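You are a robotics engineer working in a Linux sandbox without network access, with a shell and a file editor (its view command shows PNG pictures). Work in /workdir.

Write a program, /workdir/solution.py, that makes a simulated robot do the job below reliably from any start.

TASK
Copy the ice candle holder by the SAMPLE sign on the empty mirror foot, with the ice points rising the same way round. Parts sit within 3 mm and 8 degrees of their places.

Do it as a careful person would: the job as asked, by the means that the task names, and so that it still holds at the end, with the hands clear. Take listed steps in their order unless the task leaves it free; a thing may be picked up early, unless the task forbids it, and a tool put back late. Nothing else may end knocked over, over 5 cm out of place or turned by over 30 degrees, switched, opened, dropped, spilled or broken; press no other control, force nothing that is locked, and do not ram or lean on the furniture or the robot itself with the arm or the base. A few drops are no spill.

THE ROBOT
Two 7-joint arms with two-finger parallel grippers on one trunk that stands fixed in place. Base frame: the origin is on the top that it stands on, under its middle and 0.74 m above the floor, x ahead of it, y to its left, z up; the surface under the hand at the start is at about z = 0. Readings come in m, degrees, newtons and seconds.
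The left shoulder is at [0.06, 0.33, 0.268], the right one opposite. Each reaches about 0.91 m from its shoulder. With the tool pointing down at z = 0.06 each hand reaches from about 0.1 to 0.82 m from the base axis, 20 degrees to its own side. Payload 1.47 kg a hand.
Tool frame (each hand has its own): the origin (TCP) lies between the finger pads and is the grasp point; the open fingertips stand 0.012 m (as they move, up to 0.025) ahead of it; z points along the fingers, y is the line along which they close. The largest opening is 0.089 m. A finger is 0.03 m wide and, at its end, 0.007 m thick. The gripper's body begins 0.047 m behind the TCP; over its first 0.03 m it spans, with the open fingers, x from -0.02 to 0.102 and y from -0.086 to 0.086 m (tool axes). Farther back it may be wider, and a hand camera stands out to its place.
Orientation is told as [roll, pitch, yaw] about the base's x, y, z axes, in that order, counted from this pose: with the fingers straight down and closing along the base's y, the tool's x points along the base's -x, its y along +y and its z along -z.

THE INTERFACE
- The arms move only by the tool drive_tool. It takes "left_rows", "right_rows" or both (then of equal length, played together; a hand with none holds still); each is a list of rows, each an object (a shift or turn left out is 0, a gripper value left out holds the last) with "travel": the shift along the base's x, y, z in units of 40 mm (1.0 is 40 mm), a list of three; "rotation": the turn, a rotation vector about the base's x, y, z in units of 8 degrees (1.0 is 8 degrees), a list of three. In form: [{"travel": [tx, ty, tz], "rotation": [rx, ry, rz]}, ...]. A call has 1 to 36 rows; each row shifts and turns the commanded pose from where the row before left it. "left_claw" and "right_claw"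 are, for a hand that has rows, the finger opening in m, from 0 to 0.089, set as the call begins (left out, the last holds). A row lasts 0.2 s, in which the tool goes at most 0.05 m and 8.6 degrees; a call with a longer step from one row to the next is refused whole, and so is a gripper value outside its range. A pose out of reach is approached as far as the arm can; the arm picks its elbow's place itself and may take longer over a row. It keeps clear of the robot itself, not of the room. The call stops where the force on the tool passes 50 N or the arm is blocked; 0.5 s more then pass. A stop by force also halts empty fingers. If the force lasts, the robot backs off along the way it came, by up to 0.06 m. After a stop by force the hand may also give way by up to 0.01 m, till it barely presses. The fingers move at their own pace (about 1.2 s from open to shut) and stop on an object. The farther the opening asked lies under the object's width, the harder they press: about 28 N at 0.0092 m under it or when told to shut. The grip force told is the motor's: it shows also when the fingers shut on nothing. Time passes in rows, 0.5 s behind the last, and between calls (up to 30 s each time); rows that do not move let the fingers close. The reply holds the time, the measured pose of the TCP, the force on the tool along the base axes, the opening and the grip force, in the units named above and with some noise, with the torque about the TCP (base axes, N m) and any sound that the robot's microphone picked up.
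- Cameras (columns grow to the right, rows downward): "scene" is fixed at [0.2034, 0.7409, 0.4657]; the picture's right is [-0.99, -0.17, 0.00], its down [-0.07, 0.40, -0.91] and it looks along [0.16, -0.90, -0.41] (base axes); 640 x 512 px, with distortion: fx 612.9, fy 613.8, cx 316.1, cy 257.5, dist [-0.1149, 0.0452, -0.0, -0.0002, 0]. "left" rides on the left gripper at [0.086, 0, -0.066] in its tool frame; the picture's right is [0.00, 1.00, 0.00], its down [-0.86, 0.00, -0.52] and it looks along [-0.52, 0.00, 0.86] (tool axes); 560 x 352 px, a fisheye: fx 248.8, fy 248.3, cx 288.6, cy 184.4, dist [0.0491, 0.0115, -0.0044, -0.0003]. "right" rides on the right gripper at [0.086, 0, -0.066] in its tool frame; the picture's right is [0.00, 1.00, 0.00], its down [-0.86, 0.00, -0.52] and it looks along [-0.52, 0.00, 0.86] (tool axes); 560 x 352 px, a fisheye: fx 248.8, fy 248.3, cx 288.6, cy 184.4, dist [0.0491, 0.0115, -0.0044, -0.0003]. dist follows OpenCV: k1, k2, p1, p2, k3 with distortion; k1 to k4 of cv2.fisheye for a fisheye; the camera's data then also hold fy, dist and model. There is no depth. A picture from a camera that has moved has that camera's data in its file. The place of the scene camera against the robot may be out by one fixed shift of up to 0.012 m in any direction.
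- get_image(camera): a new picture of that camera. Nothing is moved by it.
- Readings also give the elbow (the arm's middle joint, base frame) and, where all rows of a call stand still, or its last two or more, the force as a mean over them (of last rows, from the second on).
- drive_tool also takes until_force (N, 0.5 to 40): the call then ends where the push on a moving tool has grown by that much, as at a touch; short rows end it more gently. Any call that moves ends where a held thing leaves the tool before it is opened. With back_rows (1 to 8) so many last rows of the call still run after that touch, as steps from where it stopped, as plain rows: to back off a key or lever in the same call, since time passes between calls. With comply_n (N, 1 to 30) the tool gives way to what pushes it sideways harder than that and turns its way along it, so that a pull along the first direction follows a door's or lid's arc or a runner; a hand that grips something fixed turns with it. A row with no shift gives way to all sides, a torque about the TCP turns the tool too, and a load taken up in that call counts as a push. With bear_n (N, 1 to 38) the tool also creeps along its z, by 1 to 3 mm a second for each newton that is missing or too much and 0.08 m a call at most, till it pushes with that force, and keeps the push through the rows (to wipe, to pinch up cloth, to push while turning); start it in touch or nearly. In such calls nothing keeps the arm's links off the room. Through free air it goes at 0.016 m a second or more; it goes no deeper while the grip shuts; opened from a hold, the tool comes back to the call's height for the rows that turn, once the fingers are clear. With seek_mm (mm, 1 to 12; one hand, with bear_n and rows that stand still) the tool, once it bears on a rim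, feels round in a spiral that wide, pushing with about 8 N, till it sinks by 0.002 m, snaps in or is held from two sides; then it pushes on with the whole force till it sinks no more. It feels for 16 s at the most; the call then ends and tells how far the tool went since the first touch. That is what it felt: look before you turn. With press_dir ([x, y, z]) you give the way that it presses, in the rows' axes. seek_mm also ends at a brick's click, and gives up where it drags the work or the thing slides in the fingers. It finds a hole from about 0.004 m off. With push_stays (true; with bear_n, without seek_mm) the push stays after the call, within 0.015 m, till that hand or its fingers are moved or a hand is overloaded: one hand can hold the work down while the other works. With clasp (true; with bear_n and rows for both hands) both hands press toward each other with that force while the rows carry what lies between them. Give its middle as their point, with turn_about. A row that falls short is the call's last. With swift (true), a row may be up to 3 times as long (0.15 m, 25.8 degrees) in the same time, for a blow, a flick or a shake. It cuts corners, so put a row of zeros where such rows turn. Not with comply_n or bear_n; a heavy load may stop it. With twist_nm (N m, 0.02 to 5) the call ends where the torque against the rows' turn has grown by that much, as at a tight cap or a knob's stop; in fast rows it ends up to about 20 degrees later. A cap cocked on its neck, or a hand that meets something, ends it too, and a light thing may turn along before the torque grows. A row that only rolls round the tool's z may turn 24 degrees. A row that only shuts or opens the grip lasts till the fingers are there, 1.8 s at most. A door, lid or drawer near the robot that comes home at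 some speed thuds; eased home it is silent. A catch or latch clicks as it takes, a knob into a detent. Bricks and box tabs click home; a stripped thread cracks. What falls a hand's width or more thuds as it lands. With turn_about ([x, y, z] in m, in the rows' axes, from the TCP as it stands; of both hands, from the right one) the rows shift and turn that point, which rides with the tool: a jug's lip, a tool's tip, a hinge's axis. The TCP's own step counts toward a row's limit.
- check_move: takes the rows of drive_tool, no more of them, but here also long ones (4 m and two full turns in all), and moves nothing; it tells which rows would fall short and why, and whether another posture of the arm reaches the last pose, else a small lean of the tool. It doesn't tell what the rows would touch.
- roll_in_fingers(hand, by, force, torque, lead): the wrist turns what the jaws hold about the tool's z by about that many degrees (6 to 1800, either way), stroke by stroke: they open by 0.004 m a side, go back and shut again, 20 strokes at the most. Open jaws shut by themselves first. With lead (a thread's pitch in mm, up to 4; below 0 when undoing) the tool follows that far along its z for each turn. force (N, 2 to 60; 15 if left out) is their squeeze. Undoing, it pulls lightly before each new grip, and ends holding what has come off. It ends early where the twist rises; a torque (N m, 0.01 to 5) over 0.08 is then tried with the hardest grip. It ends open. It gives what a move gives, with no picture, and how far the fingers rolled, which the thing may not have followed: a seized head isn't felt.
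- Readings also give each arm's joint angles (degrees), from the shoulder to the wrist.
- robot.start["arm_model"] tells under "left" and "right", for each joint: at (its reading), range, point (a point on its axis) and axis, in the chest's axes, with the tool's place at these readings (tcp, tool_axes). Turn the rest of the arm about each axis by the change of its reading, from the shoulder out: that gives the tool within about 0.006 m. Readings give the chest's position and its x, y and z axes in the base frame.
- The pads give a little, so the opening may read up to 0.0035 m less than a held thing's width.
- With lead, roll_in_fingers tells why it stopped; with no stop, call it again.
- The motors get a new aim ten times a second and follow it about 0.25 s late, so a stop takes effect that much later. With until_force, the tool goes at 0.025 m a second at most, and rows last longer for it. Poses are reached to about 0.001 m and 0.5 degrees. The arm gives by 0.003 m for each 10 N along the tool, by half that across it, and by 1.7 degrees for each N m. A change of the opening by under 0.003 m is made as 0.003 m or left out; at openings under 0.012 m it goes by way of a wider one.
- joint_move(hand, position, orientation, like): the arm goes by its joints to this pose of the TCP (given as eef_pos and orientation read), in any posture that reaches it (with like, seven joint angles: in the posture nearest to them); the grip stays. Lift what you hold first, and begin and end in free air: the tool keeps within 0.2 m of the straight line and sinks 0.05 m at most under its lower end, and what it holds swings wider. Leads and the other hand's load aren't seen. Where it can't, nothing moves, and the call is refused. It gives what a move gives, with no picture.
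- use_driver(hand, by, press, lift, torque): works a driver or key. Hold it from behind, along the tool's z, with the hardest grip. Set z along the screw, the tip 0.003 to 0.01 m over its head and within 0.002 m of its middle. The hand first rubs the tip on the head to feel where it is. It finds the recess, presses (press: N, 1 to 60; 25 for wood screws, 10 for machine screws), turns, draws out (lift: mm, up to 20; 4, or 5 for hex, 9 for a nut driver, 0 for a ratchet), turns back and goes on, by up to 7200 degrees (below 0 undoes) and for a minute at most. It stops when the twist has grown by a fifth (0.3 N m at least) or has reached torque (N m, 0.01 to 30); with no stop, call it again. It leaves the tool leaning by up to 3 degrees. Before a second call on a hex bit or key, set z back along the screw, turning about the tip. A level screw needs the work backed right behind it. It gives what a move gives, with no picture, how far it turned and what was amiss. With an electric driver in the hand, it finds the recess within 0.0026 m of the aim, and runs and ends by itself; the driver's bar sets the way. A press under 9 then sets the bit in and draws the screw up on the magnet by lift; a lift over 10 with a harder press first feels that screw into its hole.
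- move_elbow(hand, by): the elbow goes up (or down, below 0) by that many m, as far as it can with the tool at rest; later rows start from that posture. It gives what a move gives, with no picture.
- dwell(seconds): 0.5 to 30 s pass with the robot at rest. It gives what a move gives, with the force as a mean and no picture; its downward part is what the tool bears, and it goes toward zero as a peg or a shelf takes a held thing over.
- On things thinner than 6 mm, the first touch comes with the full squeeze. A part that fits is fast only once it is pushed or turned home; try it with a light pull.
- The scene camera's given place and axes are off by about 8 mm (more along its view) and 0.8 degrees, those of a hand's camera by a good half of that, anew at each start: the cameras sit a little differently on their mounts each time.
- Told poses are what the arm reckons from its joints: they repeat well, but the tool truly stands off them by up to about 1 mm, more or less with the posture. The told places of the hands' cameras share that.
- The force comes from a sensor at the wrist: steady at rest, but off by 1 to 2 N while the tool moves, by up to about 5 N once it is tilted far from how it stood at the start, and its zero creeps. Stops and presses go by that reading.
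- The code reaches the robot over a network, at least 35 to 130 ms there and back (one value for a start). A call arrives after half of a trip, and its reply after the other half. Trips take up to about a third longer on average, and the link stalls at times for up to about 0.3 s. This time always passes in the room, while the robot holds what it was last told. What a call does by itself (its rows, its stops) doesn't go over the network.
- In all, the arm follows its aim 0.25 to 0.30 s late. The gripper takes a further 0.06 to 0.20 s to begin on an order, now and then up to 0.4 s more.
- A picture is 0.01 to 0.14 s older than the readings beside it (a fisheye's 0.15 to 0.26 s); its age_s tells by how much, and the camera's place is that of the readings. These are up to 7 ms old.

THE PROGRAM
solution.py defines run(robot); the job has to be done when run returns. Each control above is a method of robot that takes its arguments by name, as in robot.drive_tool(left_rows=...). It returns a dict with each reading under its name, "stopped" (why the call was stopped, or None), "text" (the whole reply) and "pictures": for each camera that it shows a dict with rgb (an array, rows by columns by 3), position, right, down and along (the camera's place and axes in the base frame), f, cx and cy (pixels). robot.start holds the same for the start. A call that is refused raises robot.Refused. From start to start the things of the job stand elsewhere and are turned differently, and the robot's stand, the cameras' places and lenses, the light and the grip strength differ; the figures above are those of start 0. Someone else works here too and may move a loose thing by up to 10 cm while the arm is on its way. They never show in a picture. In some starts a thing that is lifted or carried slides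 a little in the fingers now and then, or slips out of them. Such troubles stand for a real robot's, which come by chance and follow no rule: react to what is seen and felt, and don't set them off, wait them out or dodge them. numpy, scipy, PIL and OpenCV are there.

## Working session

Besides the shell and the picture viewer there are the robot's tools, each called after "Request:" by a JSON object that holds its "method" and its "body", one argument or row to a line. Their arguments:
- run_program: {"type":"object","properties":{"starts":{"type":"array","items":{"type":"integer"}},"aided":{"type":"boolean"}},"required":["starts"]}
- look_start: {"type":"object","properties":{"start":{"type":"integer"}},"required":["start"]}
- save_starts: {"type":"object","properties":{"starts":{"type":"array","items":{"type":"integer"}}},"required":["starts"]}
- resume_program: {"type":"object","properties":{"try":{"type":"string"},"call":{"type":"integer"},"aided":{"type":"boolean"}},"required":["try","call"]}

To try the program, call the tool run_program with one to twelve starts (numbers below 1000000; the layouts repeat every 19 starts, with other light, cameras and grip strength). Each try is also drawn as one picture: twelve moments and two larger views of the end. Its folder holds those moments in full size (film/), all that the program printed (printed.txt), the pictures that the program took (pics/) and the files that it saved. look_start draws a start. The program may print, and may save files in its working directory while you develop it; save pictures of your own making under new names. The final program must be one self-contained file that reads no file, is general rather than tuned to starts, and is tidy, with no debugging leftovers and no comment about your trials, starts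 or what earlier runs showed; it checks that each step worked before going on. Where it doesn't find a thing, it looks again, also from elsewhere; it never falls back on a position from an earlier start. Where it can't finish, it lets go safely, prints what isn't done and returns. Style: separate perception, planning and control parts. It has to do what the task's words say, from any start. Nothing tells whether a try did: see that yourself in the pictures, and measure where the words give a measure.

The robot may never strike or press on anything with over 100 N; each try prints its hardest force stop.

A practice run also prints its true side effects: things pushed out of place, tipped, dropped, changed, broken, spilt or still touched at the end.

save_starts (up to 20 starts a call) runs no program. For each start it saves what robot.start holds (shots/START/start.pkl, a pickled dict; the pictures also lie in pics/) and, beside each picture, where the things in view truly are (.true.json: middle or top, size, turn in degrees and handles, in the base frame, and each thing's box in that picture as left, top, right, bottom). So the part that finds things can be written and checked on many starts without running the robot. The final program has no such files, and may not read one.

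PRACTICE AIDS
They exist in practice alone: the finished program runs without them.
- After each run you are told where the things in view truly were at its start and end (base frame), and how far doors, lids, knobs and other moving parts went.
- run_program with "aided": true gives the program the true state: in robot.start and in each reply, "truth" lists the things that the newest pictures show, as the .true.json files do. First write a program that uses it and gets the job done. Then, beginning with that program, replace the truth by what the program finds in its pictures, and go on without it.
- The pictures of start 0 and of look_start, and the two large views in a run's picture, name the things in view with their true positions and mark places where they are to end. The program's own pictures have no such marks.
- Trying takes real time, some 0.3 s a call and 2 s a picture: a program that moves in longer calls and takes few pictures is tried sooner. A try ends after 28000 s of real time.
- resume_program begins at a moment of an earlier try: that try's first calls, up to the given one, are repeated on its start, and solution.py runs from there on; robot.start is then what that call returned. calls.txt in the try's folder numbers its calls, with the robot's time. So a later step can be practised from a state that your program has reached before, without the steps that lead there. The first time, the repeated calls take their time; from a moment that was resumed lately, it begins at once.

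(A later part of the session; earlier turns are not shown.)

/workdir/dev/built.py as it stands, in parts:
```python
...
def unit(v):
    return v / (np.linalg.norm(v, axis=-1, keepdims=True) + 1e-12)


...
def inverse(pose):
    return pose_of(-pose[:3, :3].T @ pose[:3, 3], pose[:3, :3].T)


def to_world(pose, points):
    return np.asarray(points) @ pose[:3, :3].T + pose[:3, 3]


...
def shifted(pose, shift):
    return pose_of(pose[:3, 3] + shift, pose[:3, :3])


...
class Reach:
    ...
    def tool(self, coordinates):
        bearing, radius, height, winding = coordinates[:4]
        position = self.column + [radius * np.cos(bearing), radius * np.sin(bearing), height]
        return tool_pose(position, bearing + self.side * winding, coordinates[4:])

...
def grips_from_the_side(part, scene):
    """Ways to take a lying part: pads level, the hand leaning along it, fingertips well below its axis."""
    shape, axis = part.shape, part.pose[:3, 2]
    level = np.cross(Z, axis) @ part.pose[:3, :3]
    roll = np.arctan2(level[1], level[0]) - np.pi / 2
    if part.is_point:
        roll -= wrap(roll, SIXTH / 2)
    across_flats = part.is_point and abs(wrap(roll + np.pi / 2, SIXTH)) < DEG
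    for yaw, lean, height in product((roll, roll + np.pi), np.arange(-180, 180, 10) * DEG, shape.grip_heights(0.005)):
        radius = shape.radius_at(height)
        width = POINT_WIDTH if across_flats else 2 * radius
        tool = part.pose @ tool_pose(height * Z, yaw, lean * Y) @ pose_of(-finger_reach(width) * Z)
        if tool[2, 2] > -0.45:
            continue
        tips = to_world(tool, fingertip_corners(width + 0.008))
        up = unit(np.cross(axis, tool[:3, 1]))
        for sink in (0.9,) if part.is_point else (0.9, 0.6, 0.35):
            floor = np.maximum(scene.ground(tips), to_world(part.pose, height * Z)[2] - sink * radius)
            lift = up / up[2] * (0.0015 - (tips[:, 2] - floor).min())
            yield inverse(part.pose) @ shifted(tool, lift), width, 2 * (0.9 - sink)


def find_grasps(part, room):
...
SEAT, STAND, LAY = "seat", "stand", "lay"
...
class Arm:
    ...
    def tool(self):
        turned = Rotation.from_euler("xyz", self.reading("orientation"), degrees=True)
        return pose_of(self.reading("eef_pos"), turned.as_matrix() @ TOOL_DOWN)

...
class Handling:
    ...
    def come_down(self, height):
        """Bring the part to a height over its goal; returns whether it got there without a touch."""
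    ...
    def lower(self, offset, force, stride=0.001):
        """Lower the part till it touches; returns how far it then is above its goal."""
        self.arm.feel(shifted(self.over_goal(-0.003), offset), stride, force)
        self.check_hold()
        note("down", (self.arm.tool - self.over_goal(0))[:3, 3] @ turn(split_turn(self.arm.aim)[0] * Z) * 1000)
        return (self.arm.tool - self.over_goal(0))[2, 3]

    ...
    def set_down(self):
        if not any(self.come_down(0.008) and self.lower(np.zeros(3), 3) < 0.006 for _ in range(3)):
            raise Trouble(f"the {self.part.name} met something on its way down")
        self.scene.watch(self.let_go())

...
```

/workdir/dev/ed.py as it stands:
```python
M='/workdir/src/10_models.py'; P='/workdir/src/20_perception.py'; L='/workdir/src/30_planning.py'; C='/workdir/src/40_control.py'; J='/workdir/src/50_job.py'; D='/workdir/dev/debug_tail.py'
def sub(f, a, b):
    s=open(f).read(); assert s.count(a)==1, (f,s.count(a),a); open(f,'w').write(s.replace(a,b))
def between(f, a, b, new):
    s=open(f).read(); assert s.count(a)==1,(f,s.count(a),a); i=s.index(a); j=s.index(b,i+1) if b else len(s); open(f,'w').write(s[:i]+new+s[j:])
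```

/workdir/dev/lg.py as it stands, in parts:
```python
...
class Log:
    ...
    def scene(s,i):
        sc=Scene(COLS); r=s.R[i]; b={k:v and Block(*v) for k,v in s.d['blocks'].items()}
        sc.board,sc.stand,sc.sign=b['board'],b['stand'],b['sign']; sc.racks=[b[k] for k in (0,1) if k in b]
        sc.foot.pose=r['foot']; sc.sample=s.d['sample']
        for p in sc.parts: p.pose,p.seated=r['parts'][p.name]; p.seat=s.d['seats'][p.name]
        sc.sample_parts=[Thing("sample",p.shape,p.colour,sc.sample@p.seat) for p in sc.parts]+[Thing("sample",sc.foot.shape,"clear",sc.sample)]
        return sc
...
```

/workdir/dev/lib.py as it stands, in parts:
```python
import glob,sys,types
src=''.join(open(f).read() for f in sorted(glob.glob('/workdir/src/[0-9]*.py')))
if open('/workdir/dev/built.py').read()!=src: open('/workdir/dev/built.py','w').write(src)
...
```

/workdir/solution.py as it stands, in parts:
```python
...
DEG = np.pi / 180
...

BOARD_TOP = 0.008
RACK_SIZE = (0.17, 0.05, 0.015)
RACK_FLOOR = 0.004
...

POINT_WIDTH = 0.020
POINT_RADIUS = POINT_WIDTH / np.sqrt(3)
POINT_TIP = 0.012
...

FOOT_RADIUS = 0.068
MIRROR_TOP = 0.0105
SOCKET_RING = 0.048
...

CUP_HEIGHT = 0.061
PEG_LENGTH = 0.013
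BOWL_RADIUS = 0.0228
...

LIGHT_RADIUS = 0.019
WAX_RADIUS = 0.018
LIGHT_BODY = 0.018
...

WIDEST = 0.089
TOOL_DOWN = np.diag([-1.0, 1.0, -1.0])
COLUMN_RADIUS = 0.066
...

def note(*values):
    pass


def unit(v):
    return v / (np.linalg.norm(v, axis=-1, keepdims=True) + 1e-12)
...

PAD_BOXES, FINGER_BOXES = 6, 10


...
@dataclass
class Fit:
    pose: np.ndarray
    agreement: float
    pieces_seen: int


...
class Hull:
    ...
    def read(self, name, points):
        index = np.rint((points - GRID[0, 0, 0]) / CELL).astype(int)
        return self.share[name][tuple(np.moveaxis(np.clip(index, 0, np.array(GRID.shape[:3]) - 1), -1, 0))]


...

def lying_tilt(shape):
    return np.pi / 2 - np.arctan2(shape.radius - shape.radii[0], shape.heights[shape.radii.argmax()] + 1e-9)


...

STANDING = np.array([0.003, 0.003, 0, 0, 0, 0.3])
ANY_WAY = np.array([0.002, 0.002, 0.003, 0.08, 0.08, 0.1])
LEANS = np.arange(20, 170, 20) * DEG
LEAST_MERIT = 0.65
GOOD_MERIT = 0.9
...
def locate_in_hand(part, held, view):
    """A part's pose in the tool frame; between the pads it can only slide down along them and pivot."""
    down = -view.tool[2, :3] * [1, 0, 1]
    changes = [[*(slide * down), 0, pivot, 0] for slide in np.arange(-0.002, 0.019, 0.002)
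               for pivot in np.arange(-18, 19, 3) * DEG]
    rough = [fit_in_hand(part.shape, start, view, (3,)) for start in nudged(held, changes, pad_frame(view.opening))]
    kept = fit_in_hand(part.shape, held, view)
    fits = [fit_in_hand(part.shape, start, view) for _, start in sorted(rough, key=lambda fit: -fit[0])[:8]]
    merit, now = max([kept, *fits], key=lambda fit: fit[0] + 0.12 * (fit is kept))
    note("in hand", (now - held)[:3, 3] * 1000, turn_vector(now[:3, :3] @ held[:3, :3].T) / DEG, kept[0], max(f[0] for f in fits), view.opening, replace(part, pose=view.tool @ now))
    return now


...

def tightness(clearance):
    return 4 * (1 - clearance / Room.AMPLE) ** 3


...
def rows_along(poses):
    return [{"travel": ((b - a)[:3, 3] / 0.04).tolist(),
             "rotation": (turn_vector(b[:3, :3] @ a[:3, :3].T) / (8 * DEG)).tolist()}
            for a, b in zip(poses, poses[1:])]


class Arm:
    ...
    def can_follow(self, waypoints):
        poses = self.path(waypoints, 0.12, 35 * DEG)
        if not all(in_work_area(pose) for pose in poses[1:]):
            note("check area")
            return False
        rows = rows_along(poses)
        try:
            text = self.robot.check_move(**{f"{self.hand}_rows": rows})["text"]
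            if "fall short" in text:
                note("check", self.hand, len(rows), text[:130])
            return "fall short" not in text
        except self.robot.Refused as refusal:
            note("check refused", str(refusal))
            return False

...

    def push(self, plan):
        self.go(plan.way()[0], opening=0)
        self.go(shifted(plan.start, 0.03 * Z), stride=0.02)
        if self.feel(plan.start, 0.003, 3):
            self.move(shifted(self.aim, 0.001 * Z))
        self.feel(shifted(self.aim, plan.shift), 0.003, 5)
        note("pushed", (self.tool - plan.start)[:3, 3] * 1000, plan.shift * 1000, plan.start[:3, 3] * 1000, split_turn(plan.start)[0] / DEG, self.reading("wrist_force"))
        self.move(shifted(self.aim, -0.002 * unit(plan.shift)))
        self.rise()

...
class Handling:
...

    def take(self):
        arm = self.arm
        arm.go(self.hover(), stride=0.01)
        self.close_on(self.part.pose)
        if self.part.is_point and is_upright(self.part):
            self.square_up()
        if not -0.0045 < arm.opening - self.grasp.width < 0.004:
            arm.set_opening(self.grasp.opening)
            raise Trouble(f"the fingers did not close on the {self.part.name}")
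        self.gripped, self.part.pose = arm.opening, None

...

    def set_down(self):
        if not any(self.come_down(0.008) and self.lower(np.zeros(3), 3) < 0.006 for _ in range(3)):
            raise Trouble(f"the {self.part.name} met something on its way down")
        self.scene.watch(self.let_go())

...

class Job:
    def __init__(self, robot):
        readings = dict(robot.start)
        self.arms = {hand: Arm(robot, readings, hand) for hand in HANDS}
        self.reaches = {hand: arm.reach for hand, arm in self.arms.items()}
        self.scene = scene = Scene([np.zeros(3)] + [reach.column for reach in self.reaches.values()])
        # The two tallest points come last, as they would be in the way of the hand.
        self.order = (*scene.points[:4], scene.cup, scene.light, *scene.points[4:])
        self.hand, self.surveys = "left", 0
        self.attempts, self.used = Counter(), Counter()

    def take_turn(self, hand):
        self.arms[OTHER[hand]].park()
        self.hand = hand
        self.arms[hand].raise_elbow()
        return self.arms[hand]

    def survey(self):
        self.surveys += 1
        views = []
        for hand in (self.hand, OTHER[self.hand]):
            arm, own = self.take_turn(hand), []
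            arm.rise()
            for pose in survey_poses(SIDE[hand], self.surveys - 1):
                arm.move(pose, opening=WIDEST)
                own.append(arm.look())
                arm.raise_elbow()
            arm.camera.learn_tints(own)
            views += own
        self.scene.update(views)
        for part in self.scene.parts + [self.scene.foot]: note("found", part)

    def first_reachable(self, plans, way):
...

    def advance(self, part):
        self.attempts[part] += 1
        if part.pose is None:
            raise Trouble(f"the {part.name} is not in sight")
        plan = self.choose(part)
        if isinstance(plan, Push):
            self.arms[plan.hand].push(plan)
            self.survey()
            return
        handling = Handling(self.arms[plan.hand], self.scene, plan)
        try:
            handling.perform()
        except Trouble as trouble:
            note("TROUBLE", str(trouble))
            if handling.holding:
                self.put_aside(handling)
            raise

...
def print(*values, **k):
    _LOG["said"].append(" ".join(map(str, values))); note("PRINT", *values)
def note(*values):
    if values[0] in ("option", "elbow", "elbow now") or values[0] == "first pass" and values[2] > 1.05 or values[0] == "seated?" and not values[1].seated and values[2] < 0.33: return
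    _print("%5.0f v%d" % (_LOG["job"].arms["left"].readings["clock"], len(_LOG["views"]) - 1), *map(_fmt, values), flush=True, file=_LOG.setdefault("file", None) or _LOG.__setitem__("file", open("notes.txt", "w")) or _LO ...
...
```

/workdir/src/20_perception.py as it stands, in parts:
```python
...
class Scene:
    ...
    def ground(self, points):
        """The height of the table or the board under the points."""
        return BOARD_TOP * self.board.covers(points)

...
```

View /workdir/v/a.png

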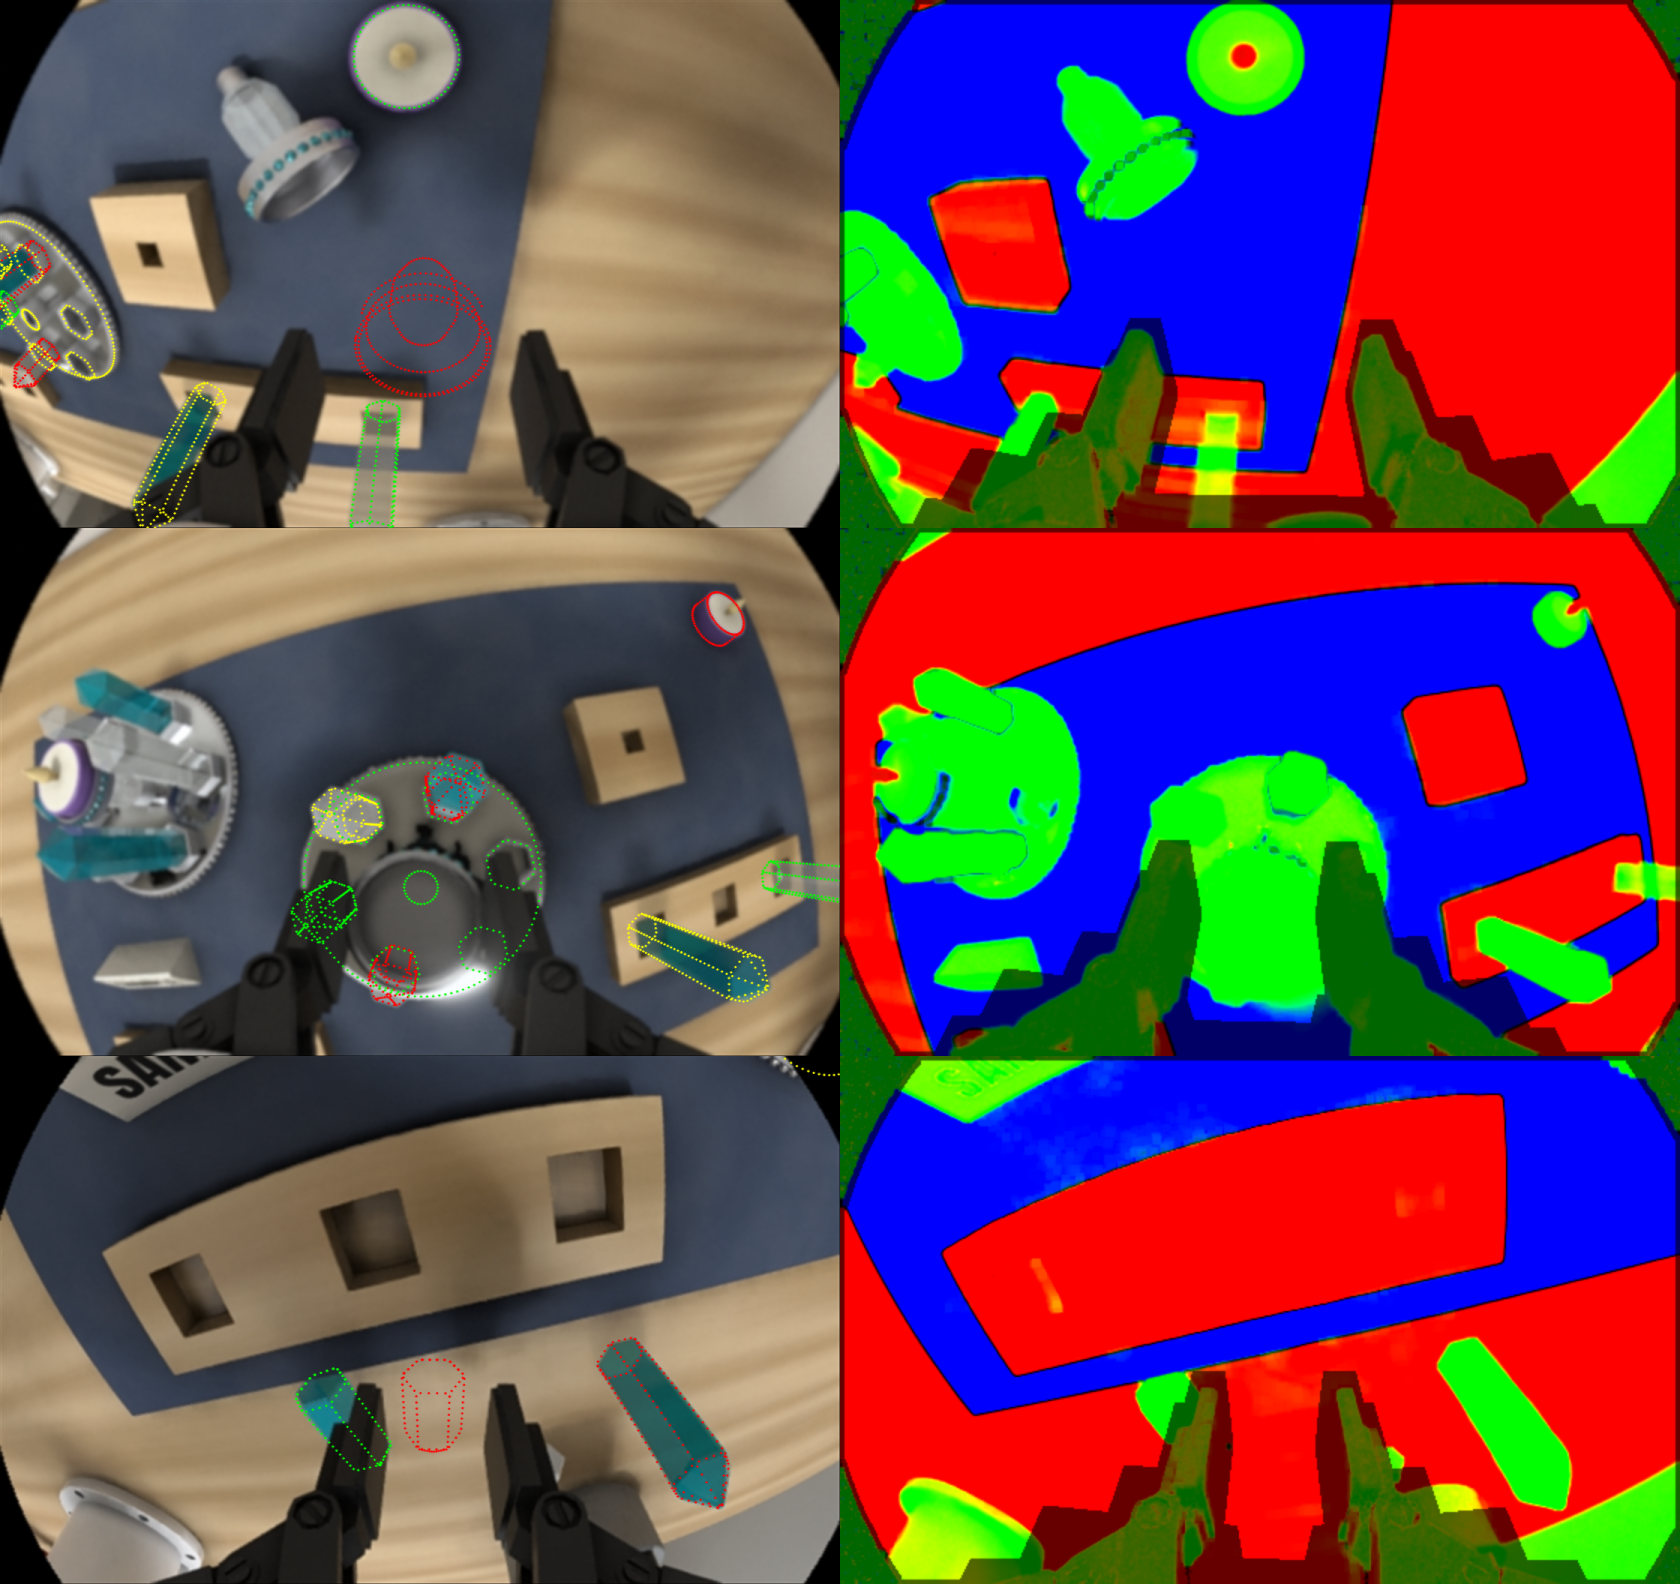

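```bash
cd /workdir/dev && export OMP_NUM_THREADS=1; python3 t34.py 035_start5018:13:0; cat > /tmp/e7.py <<'EOF'
from ed import *
sub(L, '''        up = unit(np.cross(axis, tool[:3, 1]))
        for sink in (0.9,) if part.is_point else (0.9, 0.6, 0.35):
            floor = np.maximum(scene.ground(tips), to_world(part.pose, height * Z)[2] - sink * radius)
            lift = up / up[2] * (0.0015 - (tips[:, 2] - floor).min())
            yield inverse(part.pose) @ shifted(tool, lift), width, 2 * (0.9 - sink)
''', '''        up = unit(np.cross(axis, tool[:3, 1]))
        for sink in (0.9,) if part.is_point else (0.9, 0.6, 0.35):
            wanted = to_world(part.pose, height * Z)[2] - sink * radius - tips[:, 2].min()
            lift = max(wanted, (scene.ground(tips) - tips[:, 2]).max())
            if lift < wanted + 0.003:
                yield inverse(part.pose) @ shifted(tool, (lift + 0.0015) * up / up[2]), width, 2 * (0.9 - sink)
''')
sub(C, '''        if not any(self.come_down(0.008) and self.lower(np.zeros(3), 3) < 0.006 for _ in range(3)):
''', '''        leeway = 0.012 if self.transfer.purpose == LAY else 0.006
        if not any(self.come_down(leeway + 0.002) and self.lower(np.zeros(3), 3) < leeway for _ in range(3)):
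''')
EOF
PYTHONPATH=. python3 /tmp/e7.py; python3 t34.py 035_start5018:13:0 035_start5018:13:1 035_start5037:13:0 035_start5002:13:0
```

```text
035_start5018:13:0 42 mm clear ice point [145.97  67.67  10.65] [-0.98  0.21 -0.01]
  grasps 26 0.3s blockers 
   stand 0 0.0s
   lay 1374 2.2s
      left 8.85 0.03309401076758503 0.0175 [164.  64.  34.] yaw 168 lean [1. 1.] -> [347. 160.  41.] yaw 60 lean [-0.  0.] 90
   drags 304 4.2s
      left -12.8 [182.  90.  37.] yaw -142 lean [0. 0.] [-19.04 -14.61   0.  ]
035_start5018:13:0 42 mm clear ice point [145.97  67.67  10.65] [-0.98  0.21 -0.01]
  grasps 20 0.3s blockers 
   stand 0 0.0s
   lay 890 1.7s
      left 9.7 0.028094010767585033 0.0275 [158.  66.  31.] yaw 168 lean [  1. -19.] -> [350. 166.  38.] yaw 60 lean [ -0. -20.] 90
   drags 304 4.1s
      left -12.8 [182.  90.  37.] yaw -142 lean [0. 0.] [-19.04 -14.61   0.  ]
035_start5018:13:1 54 mm teal ice point [144.01 102.56   9.7 ] [-0.99 -0.12 -0.11]
  grasps 16 0.4s blockers 
   stand 0 0.0s
   lay 610 1.1s
      left 11.72 0.03309401076758503 0.0185 [162. 105.  32.] yaw -173 lean [-0. 16.] -> [346. 159.  38.] yaw 60 lean [-0. 10.] 90
   drags 512 4.7s
      left -14.21 [180.  80.  43.] yaw 142 lean [0. 0.] [-19.04  14.61   0.  ]
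035_start5037:13:0 42 mm clear ice point [145.56  67.69  10.4 ] [-0.98  0.21 -0.01]
  grasps 20 0.3s blockers 
   stand 0 0.0s
   lay 902 1.8s
      right 9.31 0.03309401076758503 0.0195 [161.  64.  31.] yaw 168 lean [ -0. -29.] -> [ 356. -300.   38.] yaw -90 lean [ -0. -30.] 90
   drags 310 4.2s
      left -12.6 [182.  90.  37.] yaw -142 lean [0. 0.] [-19.04 -14.61   0.  ]
035_start5002:13:0 42 mm clear ice point [176.75 153.47  11.  ] [-0.98 -0.2   0.01]
  grasps 73 0.2s blockers 
   stand 40 0.4s
      left 5.62 0.04109401076758503 0.018000000000000002 [167. 152.  31.] yaw 11 lean [  0. -20.] -> [390. 277.  39.] yaw 60 lean [ 0. 70.] 0
   lay 2400 3.4s
      left 6.1 0.04109401076758503 0.024 [180. 154.  29.] yaw -169 lean [ -0. -10.] -> [379. 258.  36.] yaw 60 lean [ -0. -10.] 90
   drags 822 4.5s
      left -17.27 [193. 180.  36.] yaw 68 lean [ -0. -25.] [ -9.18 -22.17   0.  ]
```

```bash
cd /workdir/dev && cp -r /workdir/src /workdir/backup/src_v3 && cat > final.py <<'EOF'
import glob,re,ast,sys
s=''.join(open(f).read() for f in sorted(glob.glob('/workdir/src/[0-9]*.py')))
def sub(a,b):
    global s
    assert s.count(a)==1,(s.count(a),a); s=s.replace(a,b)
sub('def note(*values):\n    pass\n\n\n','')
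sub('        for part in self.scene.parts + [self.scene.foot]: note("found", part)\n','')
s=re.sub(r'(?m)^ *note\(.*\n','',s)
s=re.sub(r'(?m)^ *view\.held = .*\n','',s)
sub('''        rows = rows_along(poses)
        try:
            text = self.robot.check_move(**{f"{self.hand}_rows": rows})["text"]
            if "fall short" in text:
            return "fall short" not in text
        except self.robot.Refused as refusal:
            return False
''','''        try:
            reply = self.robot.check_move(**{f"{self.hand}_rows": rows_along(poses)})
        except self.robot.Refused:
            return False
        return "fall short" not in reply["text"]
''')
sub('''        except Trouble as trouble:
            if handling.holding:''','''        except Trouble:
            if handling.holding:''')
s=s.rstrip()+'\n'
tree=ast.parse(s)
for i,l in enumerate(s.split('\n'),1):
    if len(l)>120 or l!=l.rstrip(): print('LINE',i,len(l))
assert 'note(' not in s and 'truth' not in s and 'open(' not in s
words=re.findall(r'\w+',re.sub(r'(?s)""".*?"""','',s))
from collections import Counter
n=Counter(words)
for node in ast.walk(tree):
    names=[]
    if isinstance(node,(ast.FunctionDef,ast.ClassDef)): names=[node.name]
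    if isinstance(node,(ast.Import,ast.ImportFrom)): names=[a.asname or a.name for a in node.names]
    if isinstance(node,ast.Name) and isinstance(node.ctx,ast.Store): names=[node.id]
    if isinstance(node,ast.Attribute) and isinstance(node.ctx,ast.Store): names=[node.attr]
    for x in names:
        if n[x]<2 and x!='run': print('UNUSED',x)
    if isinstance(node,ast.FunctionDef):
        st={x.id for x in ast.walk(node) if isinstance(x,ast.Name) and isinstance(x.ctx,ast.Store)}|{a.arg for a in node.args.args}
        ld={x.id for x in ast.walk(node) if isinstance(x,ast.Name) and isinstance(x.ctx,ast.Load)}
        for x in st-ld-{'_','self','cls'}: print('UNUSED LOCAL',node.name,x)
open(sys.argv[1] if len(sys.argv)>1 else '/workdir/solution.py','w').write(s); print(s.count('\n'),'lines')
EOF
python3 final.py; cd /workdir; python3 -c "import solution"; grep -n -B3 -A3 "^# ====" solution.py | grep -A8 -B2 "Perception\|Planning\|# Control\|# The job" | head -60
```

```text
UNUSED LOCAL vote total
UNUSED LOCAL locate_in_hand merit
UNUSED LOCAL __init__ share
2120 lines
376-
377:# ======================================================================================
378-# Perception
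379:# ======================================================================================
380-
381-def ramp(value, low, high):
382-    return np.clip((value - low) / (high - low), 0, 1).astype(np.float32)
--
1162-    return now
1163-
1164-
1165:# ======================================================================================
1166-# Planning
1167:# ======================================================================================
1168-
1169-CLEAR_HEIGHT = 0.137
1170-PAD_HALF = 0.015
--
1640-    return [[SEAT if part is scene.cup else STAND, LAY]]
1641-
1642-
1643:# ======================================================================================
1644-# Control
1645:# ======================================================================================
1646-
1647-def rows_along(poses):
1648-    return [{"travel": ((b - a)[:3, 3] / 0.04).tolist(),
--
1967-        return self.arm.look()
1968-
1969-
1970:# ======================================================================================
1971-# The job
1972:# ======================================================================================
1973-
1974-MOST_ATTEMPTS = 12
1975-MOST_SURVEYS = 24
```

```bash
cd /workdir/dev && cat > /tmp/e8.py <<'EOF'
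from ed import *
sub(P, "    merit, now = max([kept, *fits], key=lambda fit: fit[0] + 0.12 * (fit is kept))\n", "    now = max([kept, *fits], key=lambda fit: fit[0] + 0.12 * (fit is kept))[1]\n")
sub(M, "BOARD_TOP = 0.008\n", "# The board and the blocks on it\nBOARD_TOP = 0.008\n")
sub(M, "POINT_WIDTH = 0.020\n", "# The ice points\nPOINT_WIDTH = 0.020\n")
sub(M, "FOOT_RADIUS = 0.068\n", "# The mirror foot, with six sockets round a tube\nFOOT_RADIUS = 0.068\n")
sub(M, "CUP_HEIGHT = 0.061\n", "# The candle cup\nCUP_HEIGHT = 0.061\n")
sub(M, "LIGHT_RADIUS = 0.019\n", "# The tea light\nLIGHT_RADIUS = 0.019\n")
sub(M, "WIDEST = 0.089\n", "# The robot\nWIDEST = 0.089\nPAD_HALF = 0.015\nCAMERA_PLACE = np.array([0.086, 0, -0.066])\n")
sub(M, "PAD_BOXES, FINGER_BOXES = 6, 10\n", "# So many of the first boxes make up the pads, and the whole fingers.\nPAD_BOXES, FINGER_BOXES = 6, 10\n")
sub(L, '''CLEAR_HEIGHT = 0.137
PAD_HALF = 0.015
RELEASE_GAP = 0.008
CAMERA_PLACE = np.array([0.086, 0, -0.066])
WORK_AREA = (0.66, 0.58)
''', '''CLEAR_HEIGHT = 0.137  # above the tallest thing on the board
RELEASE_GAP = 0.008  # how far the fingers open to let go
WORK_AREA = (0.66, 0.58)  # how far ahead and aside a hand may go
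''')
sub(P, '''STANDING = np.array([0.003, 0.003, 0, 0, 0, 0.3])
ANY_WAY = np.array([0.002, 0.002, 0.003, 0.08, 0.08, 0.1])
LEANS = np.arange(20, 170, 20) * DEG
LEAST_MERIT''', '''# How far a guessed pose may be off (shift and turn), and the tilts to try for a part that leans.
STANDING = np.array([0.003, 0.003, 0, 0, 0, 0.3])
ANY_WAY = np.array([0.002, 0.002, 0.003, 0.08, 0.08, 0.1])
LEANS = np.arange(20, 170, 20) * DEG

# The merit of a sighting is its outline's score plus its edges' agreement.
LEAST_MERIT''')
sub(P, '''class Fit:
''', '''class Fit:
    """A fitted pose, the share of the edge pieces in sight that agree with it, and their number."""
''')
sub(P, '''def lying_tilt(shape):
''', '''def lying_tilt(shape):
    """The tilt of a body that lies on the edge of its bottom and on its widest part."""
''')
sub(L, '''def tightness(clearance):
''', '''def tightness(clearance):
    """The cost of a narrow gap."""
''')
sub(J, '''class Job:
    def __init__''', '''class Job:
    """Looks at the table, seats one part after the other and inspects the result."""

    def __init__''')
sub(J, '''    def survey(self):
''', '''    def survey(self):
        """Look at the whole table with both hands' cameras, each time from other places."""
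''')
sub(J, '''    def take_turn(self, hand):
''', '''    def take_turn(self, hand):
        """Park the other arm and make this one ready."""
''')
sub(J, '''    def advance(self, part):
''', '''    def advance(self, part):
        """Bring a part one step nearer to its seat."""
''')
sub(C, '''    def push(self, plan):
''', '''    def push(self, plan):
        """Push a lying part gently with the shut fingers."""
''')
sub(C, '''    def take(self):
''', '''    def take(self):
        """Grip the part, and make sure by the opening that it is between the fingers."""
''')
sub(C, '''    def set_down(self):
''', '''    def set_down(self):
        """Let go of the part on a free spot, once it is felt to rest there."""
''')
s=open('final.py').read()
s=s.replace("s=s.rstrip()", "sub('''    now = max([kept, *fits], key=lambda fit: fit[0] + 0.12 * (fit is kept))[1]\n    return now\n''','''    return max([kept, *fits], key=lambda fit: fit[0] + 0.12 * (fit is kept))[1]\n''')\ns=s.rstrip()")
open('final.py','w').write(s)
EOF
PYTHONPATH=. python3 /tmp/e8.py; python3 final.py; cd /workdir; python3 -c "import solution"; cp solution.py backup/final_v1.py; grep -n "#" solution.py | grep -v "# ===" 
```

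```text
UNUSED LOCAL vote total
UNUSED LOCAL __init__ share
2140 lines
20:# Models
30:# The board and the blocks on it
38:# The ice points
45:# The mirror foot, with six sockets round a tube
52:# The candle cup
60:# The tea light
66:# The robot
382:# So many of the first boxes make up the pads, and the whole fingers.
387:# Perception
533:# ---- the board, and the cameras' mounts from its edges --------------------------------
602:# ---- fitting a model to the pictures ---------------------------------------------------
741:# ---- finding things in the whole scene -------------------------------------------------
855:# How far a guessed pose may be off (shift and turn), and the tilts to try for a part that leans.
860:# The merit of a sighting is its outline's score plus its edges' agreement.
1179:# Planning
1182:CLEAR_HEIGHT = 0.137  # above the tallest thing on the board
1183:RELEASE_GAP = 0.008  # how far the fingers open to let go
1184:WORK_AREA = (0.66, 0.58)  # how far ahead and aside a hand may go
1526:    # A cup that stood on its rim is turned only so far that it sinks onto its peg.
1656:# Control
1986:# The job
2001:        # The two tallest points come last, as they would be in the way of the hand.
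```

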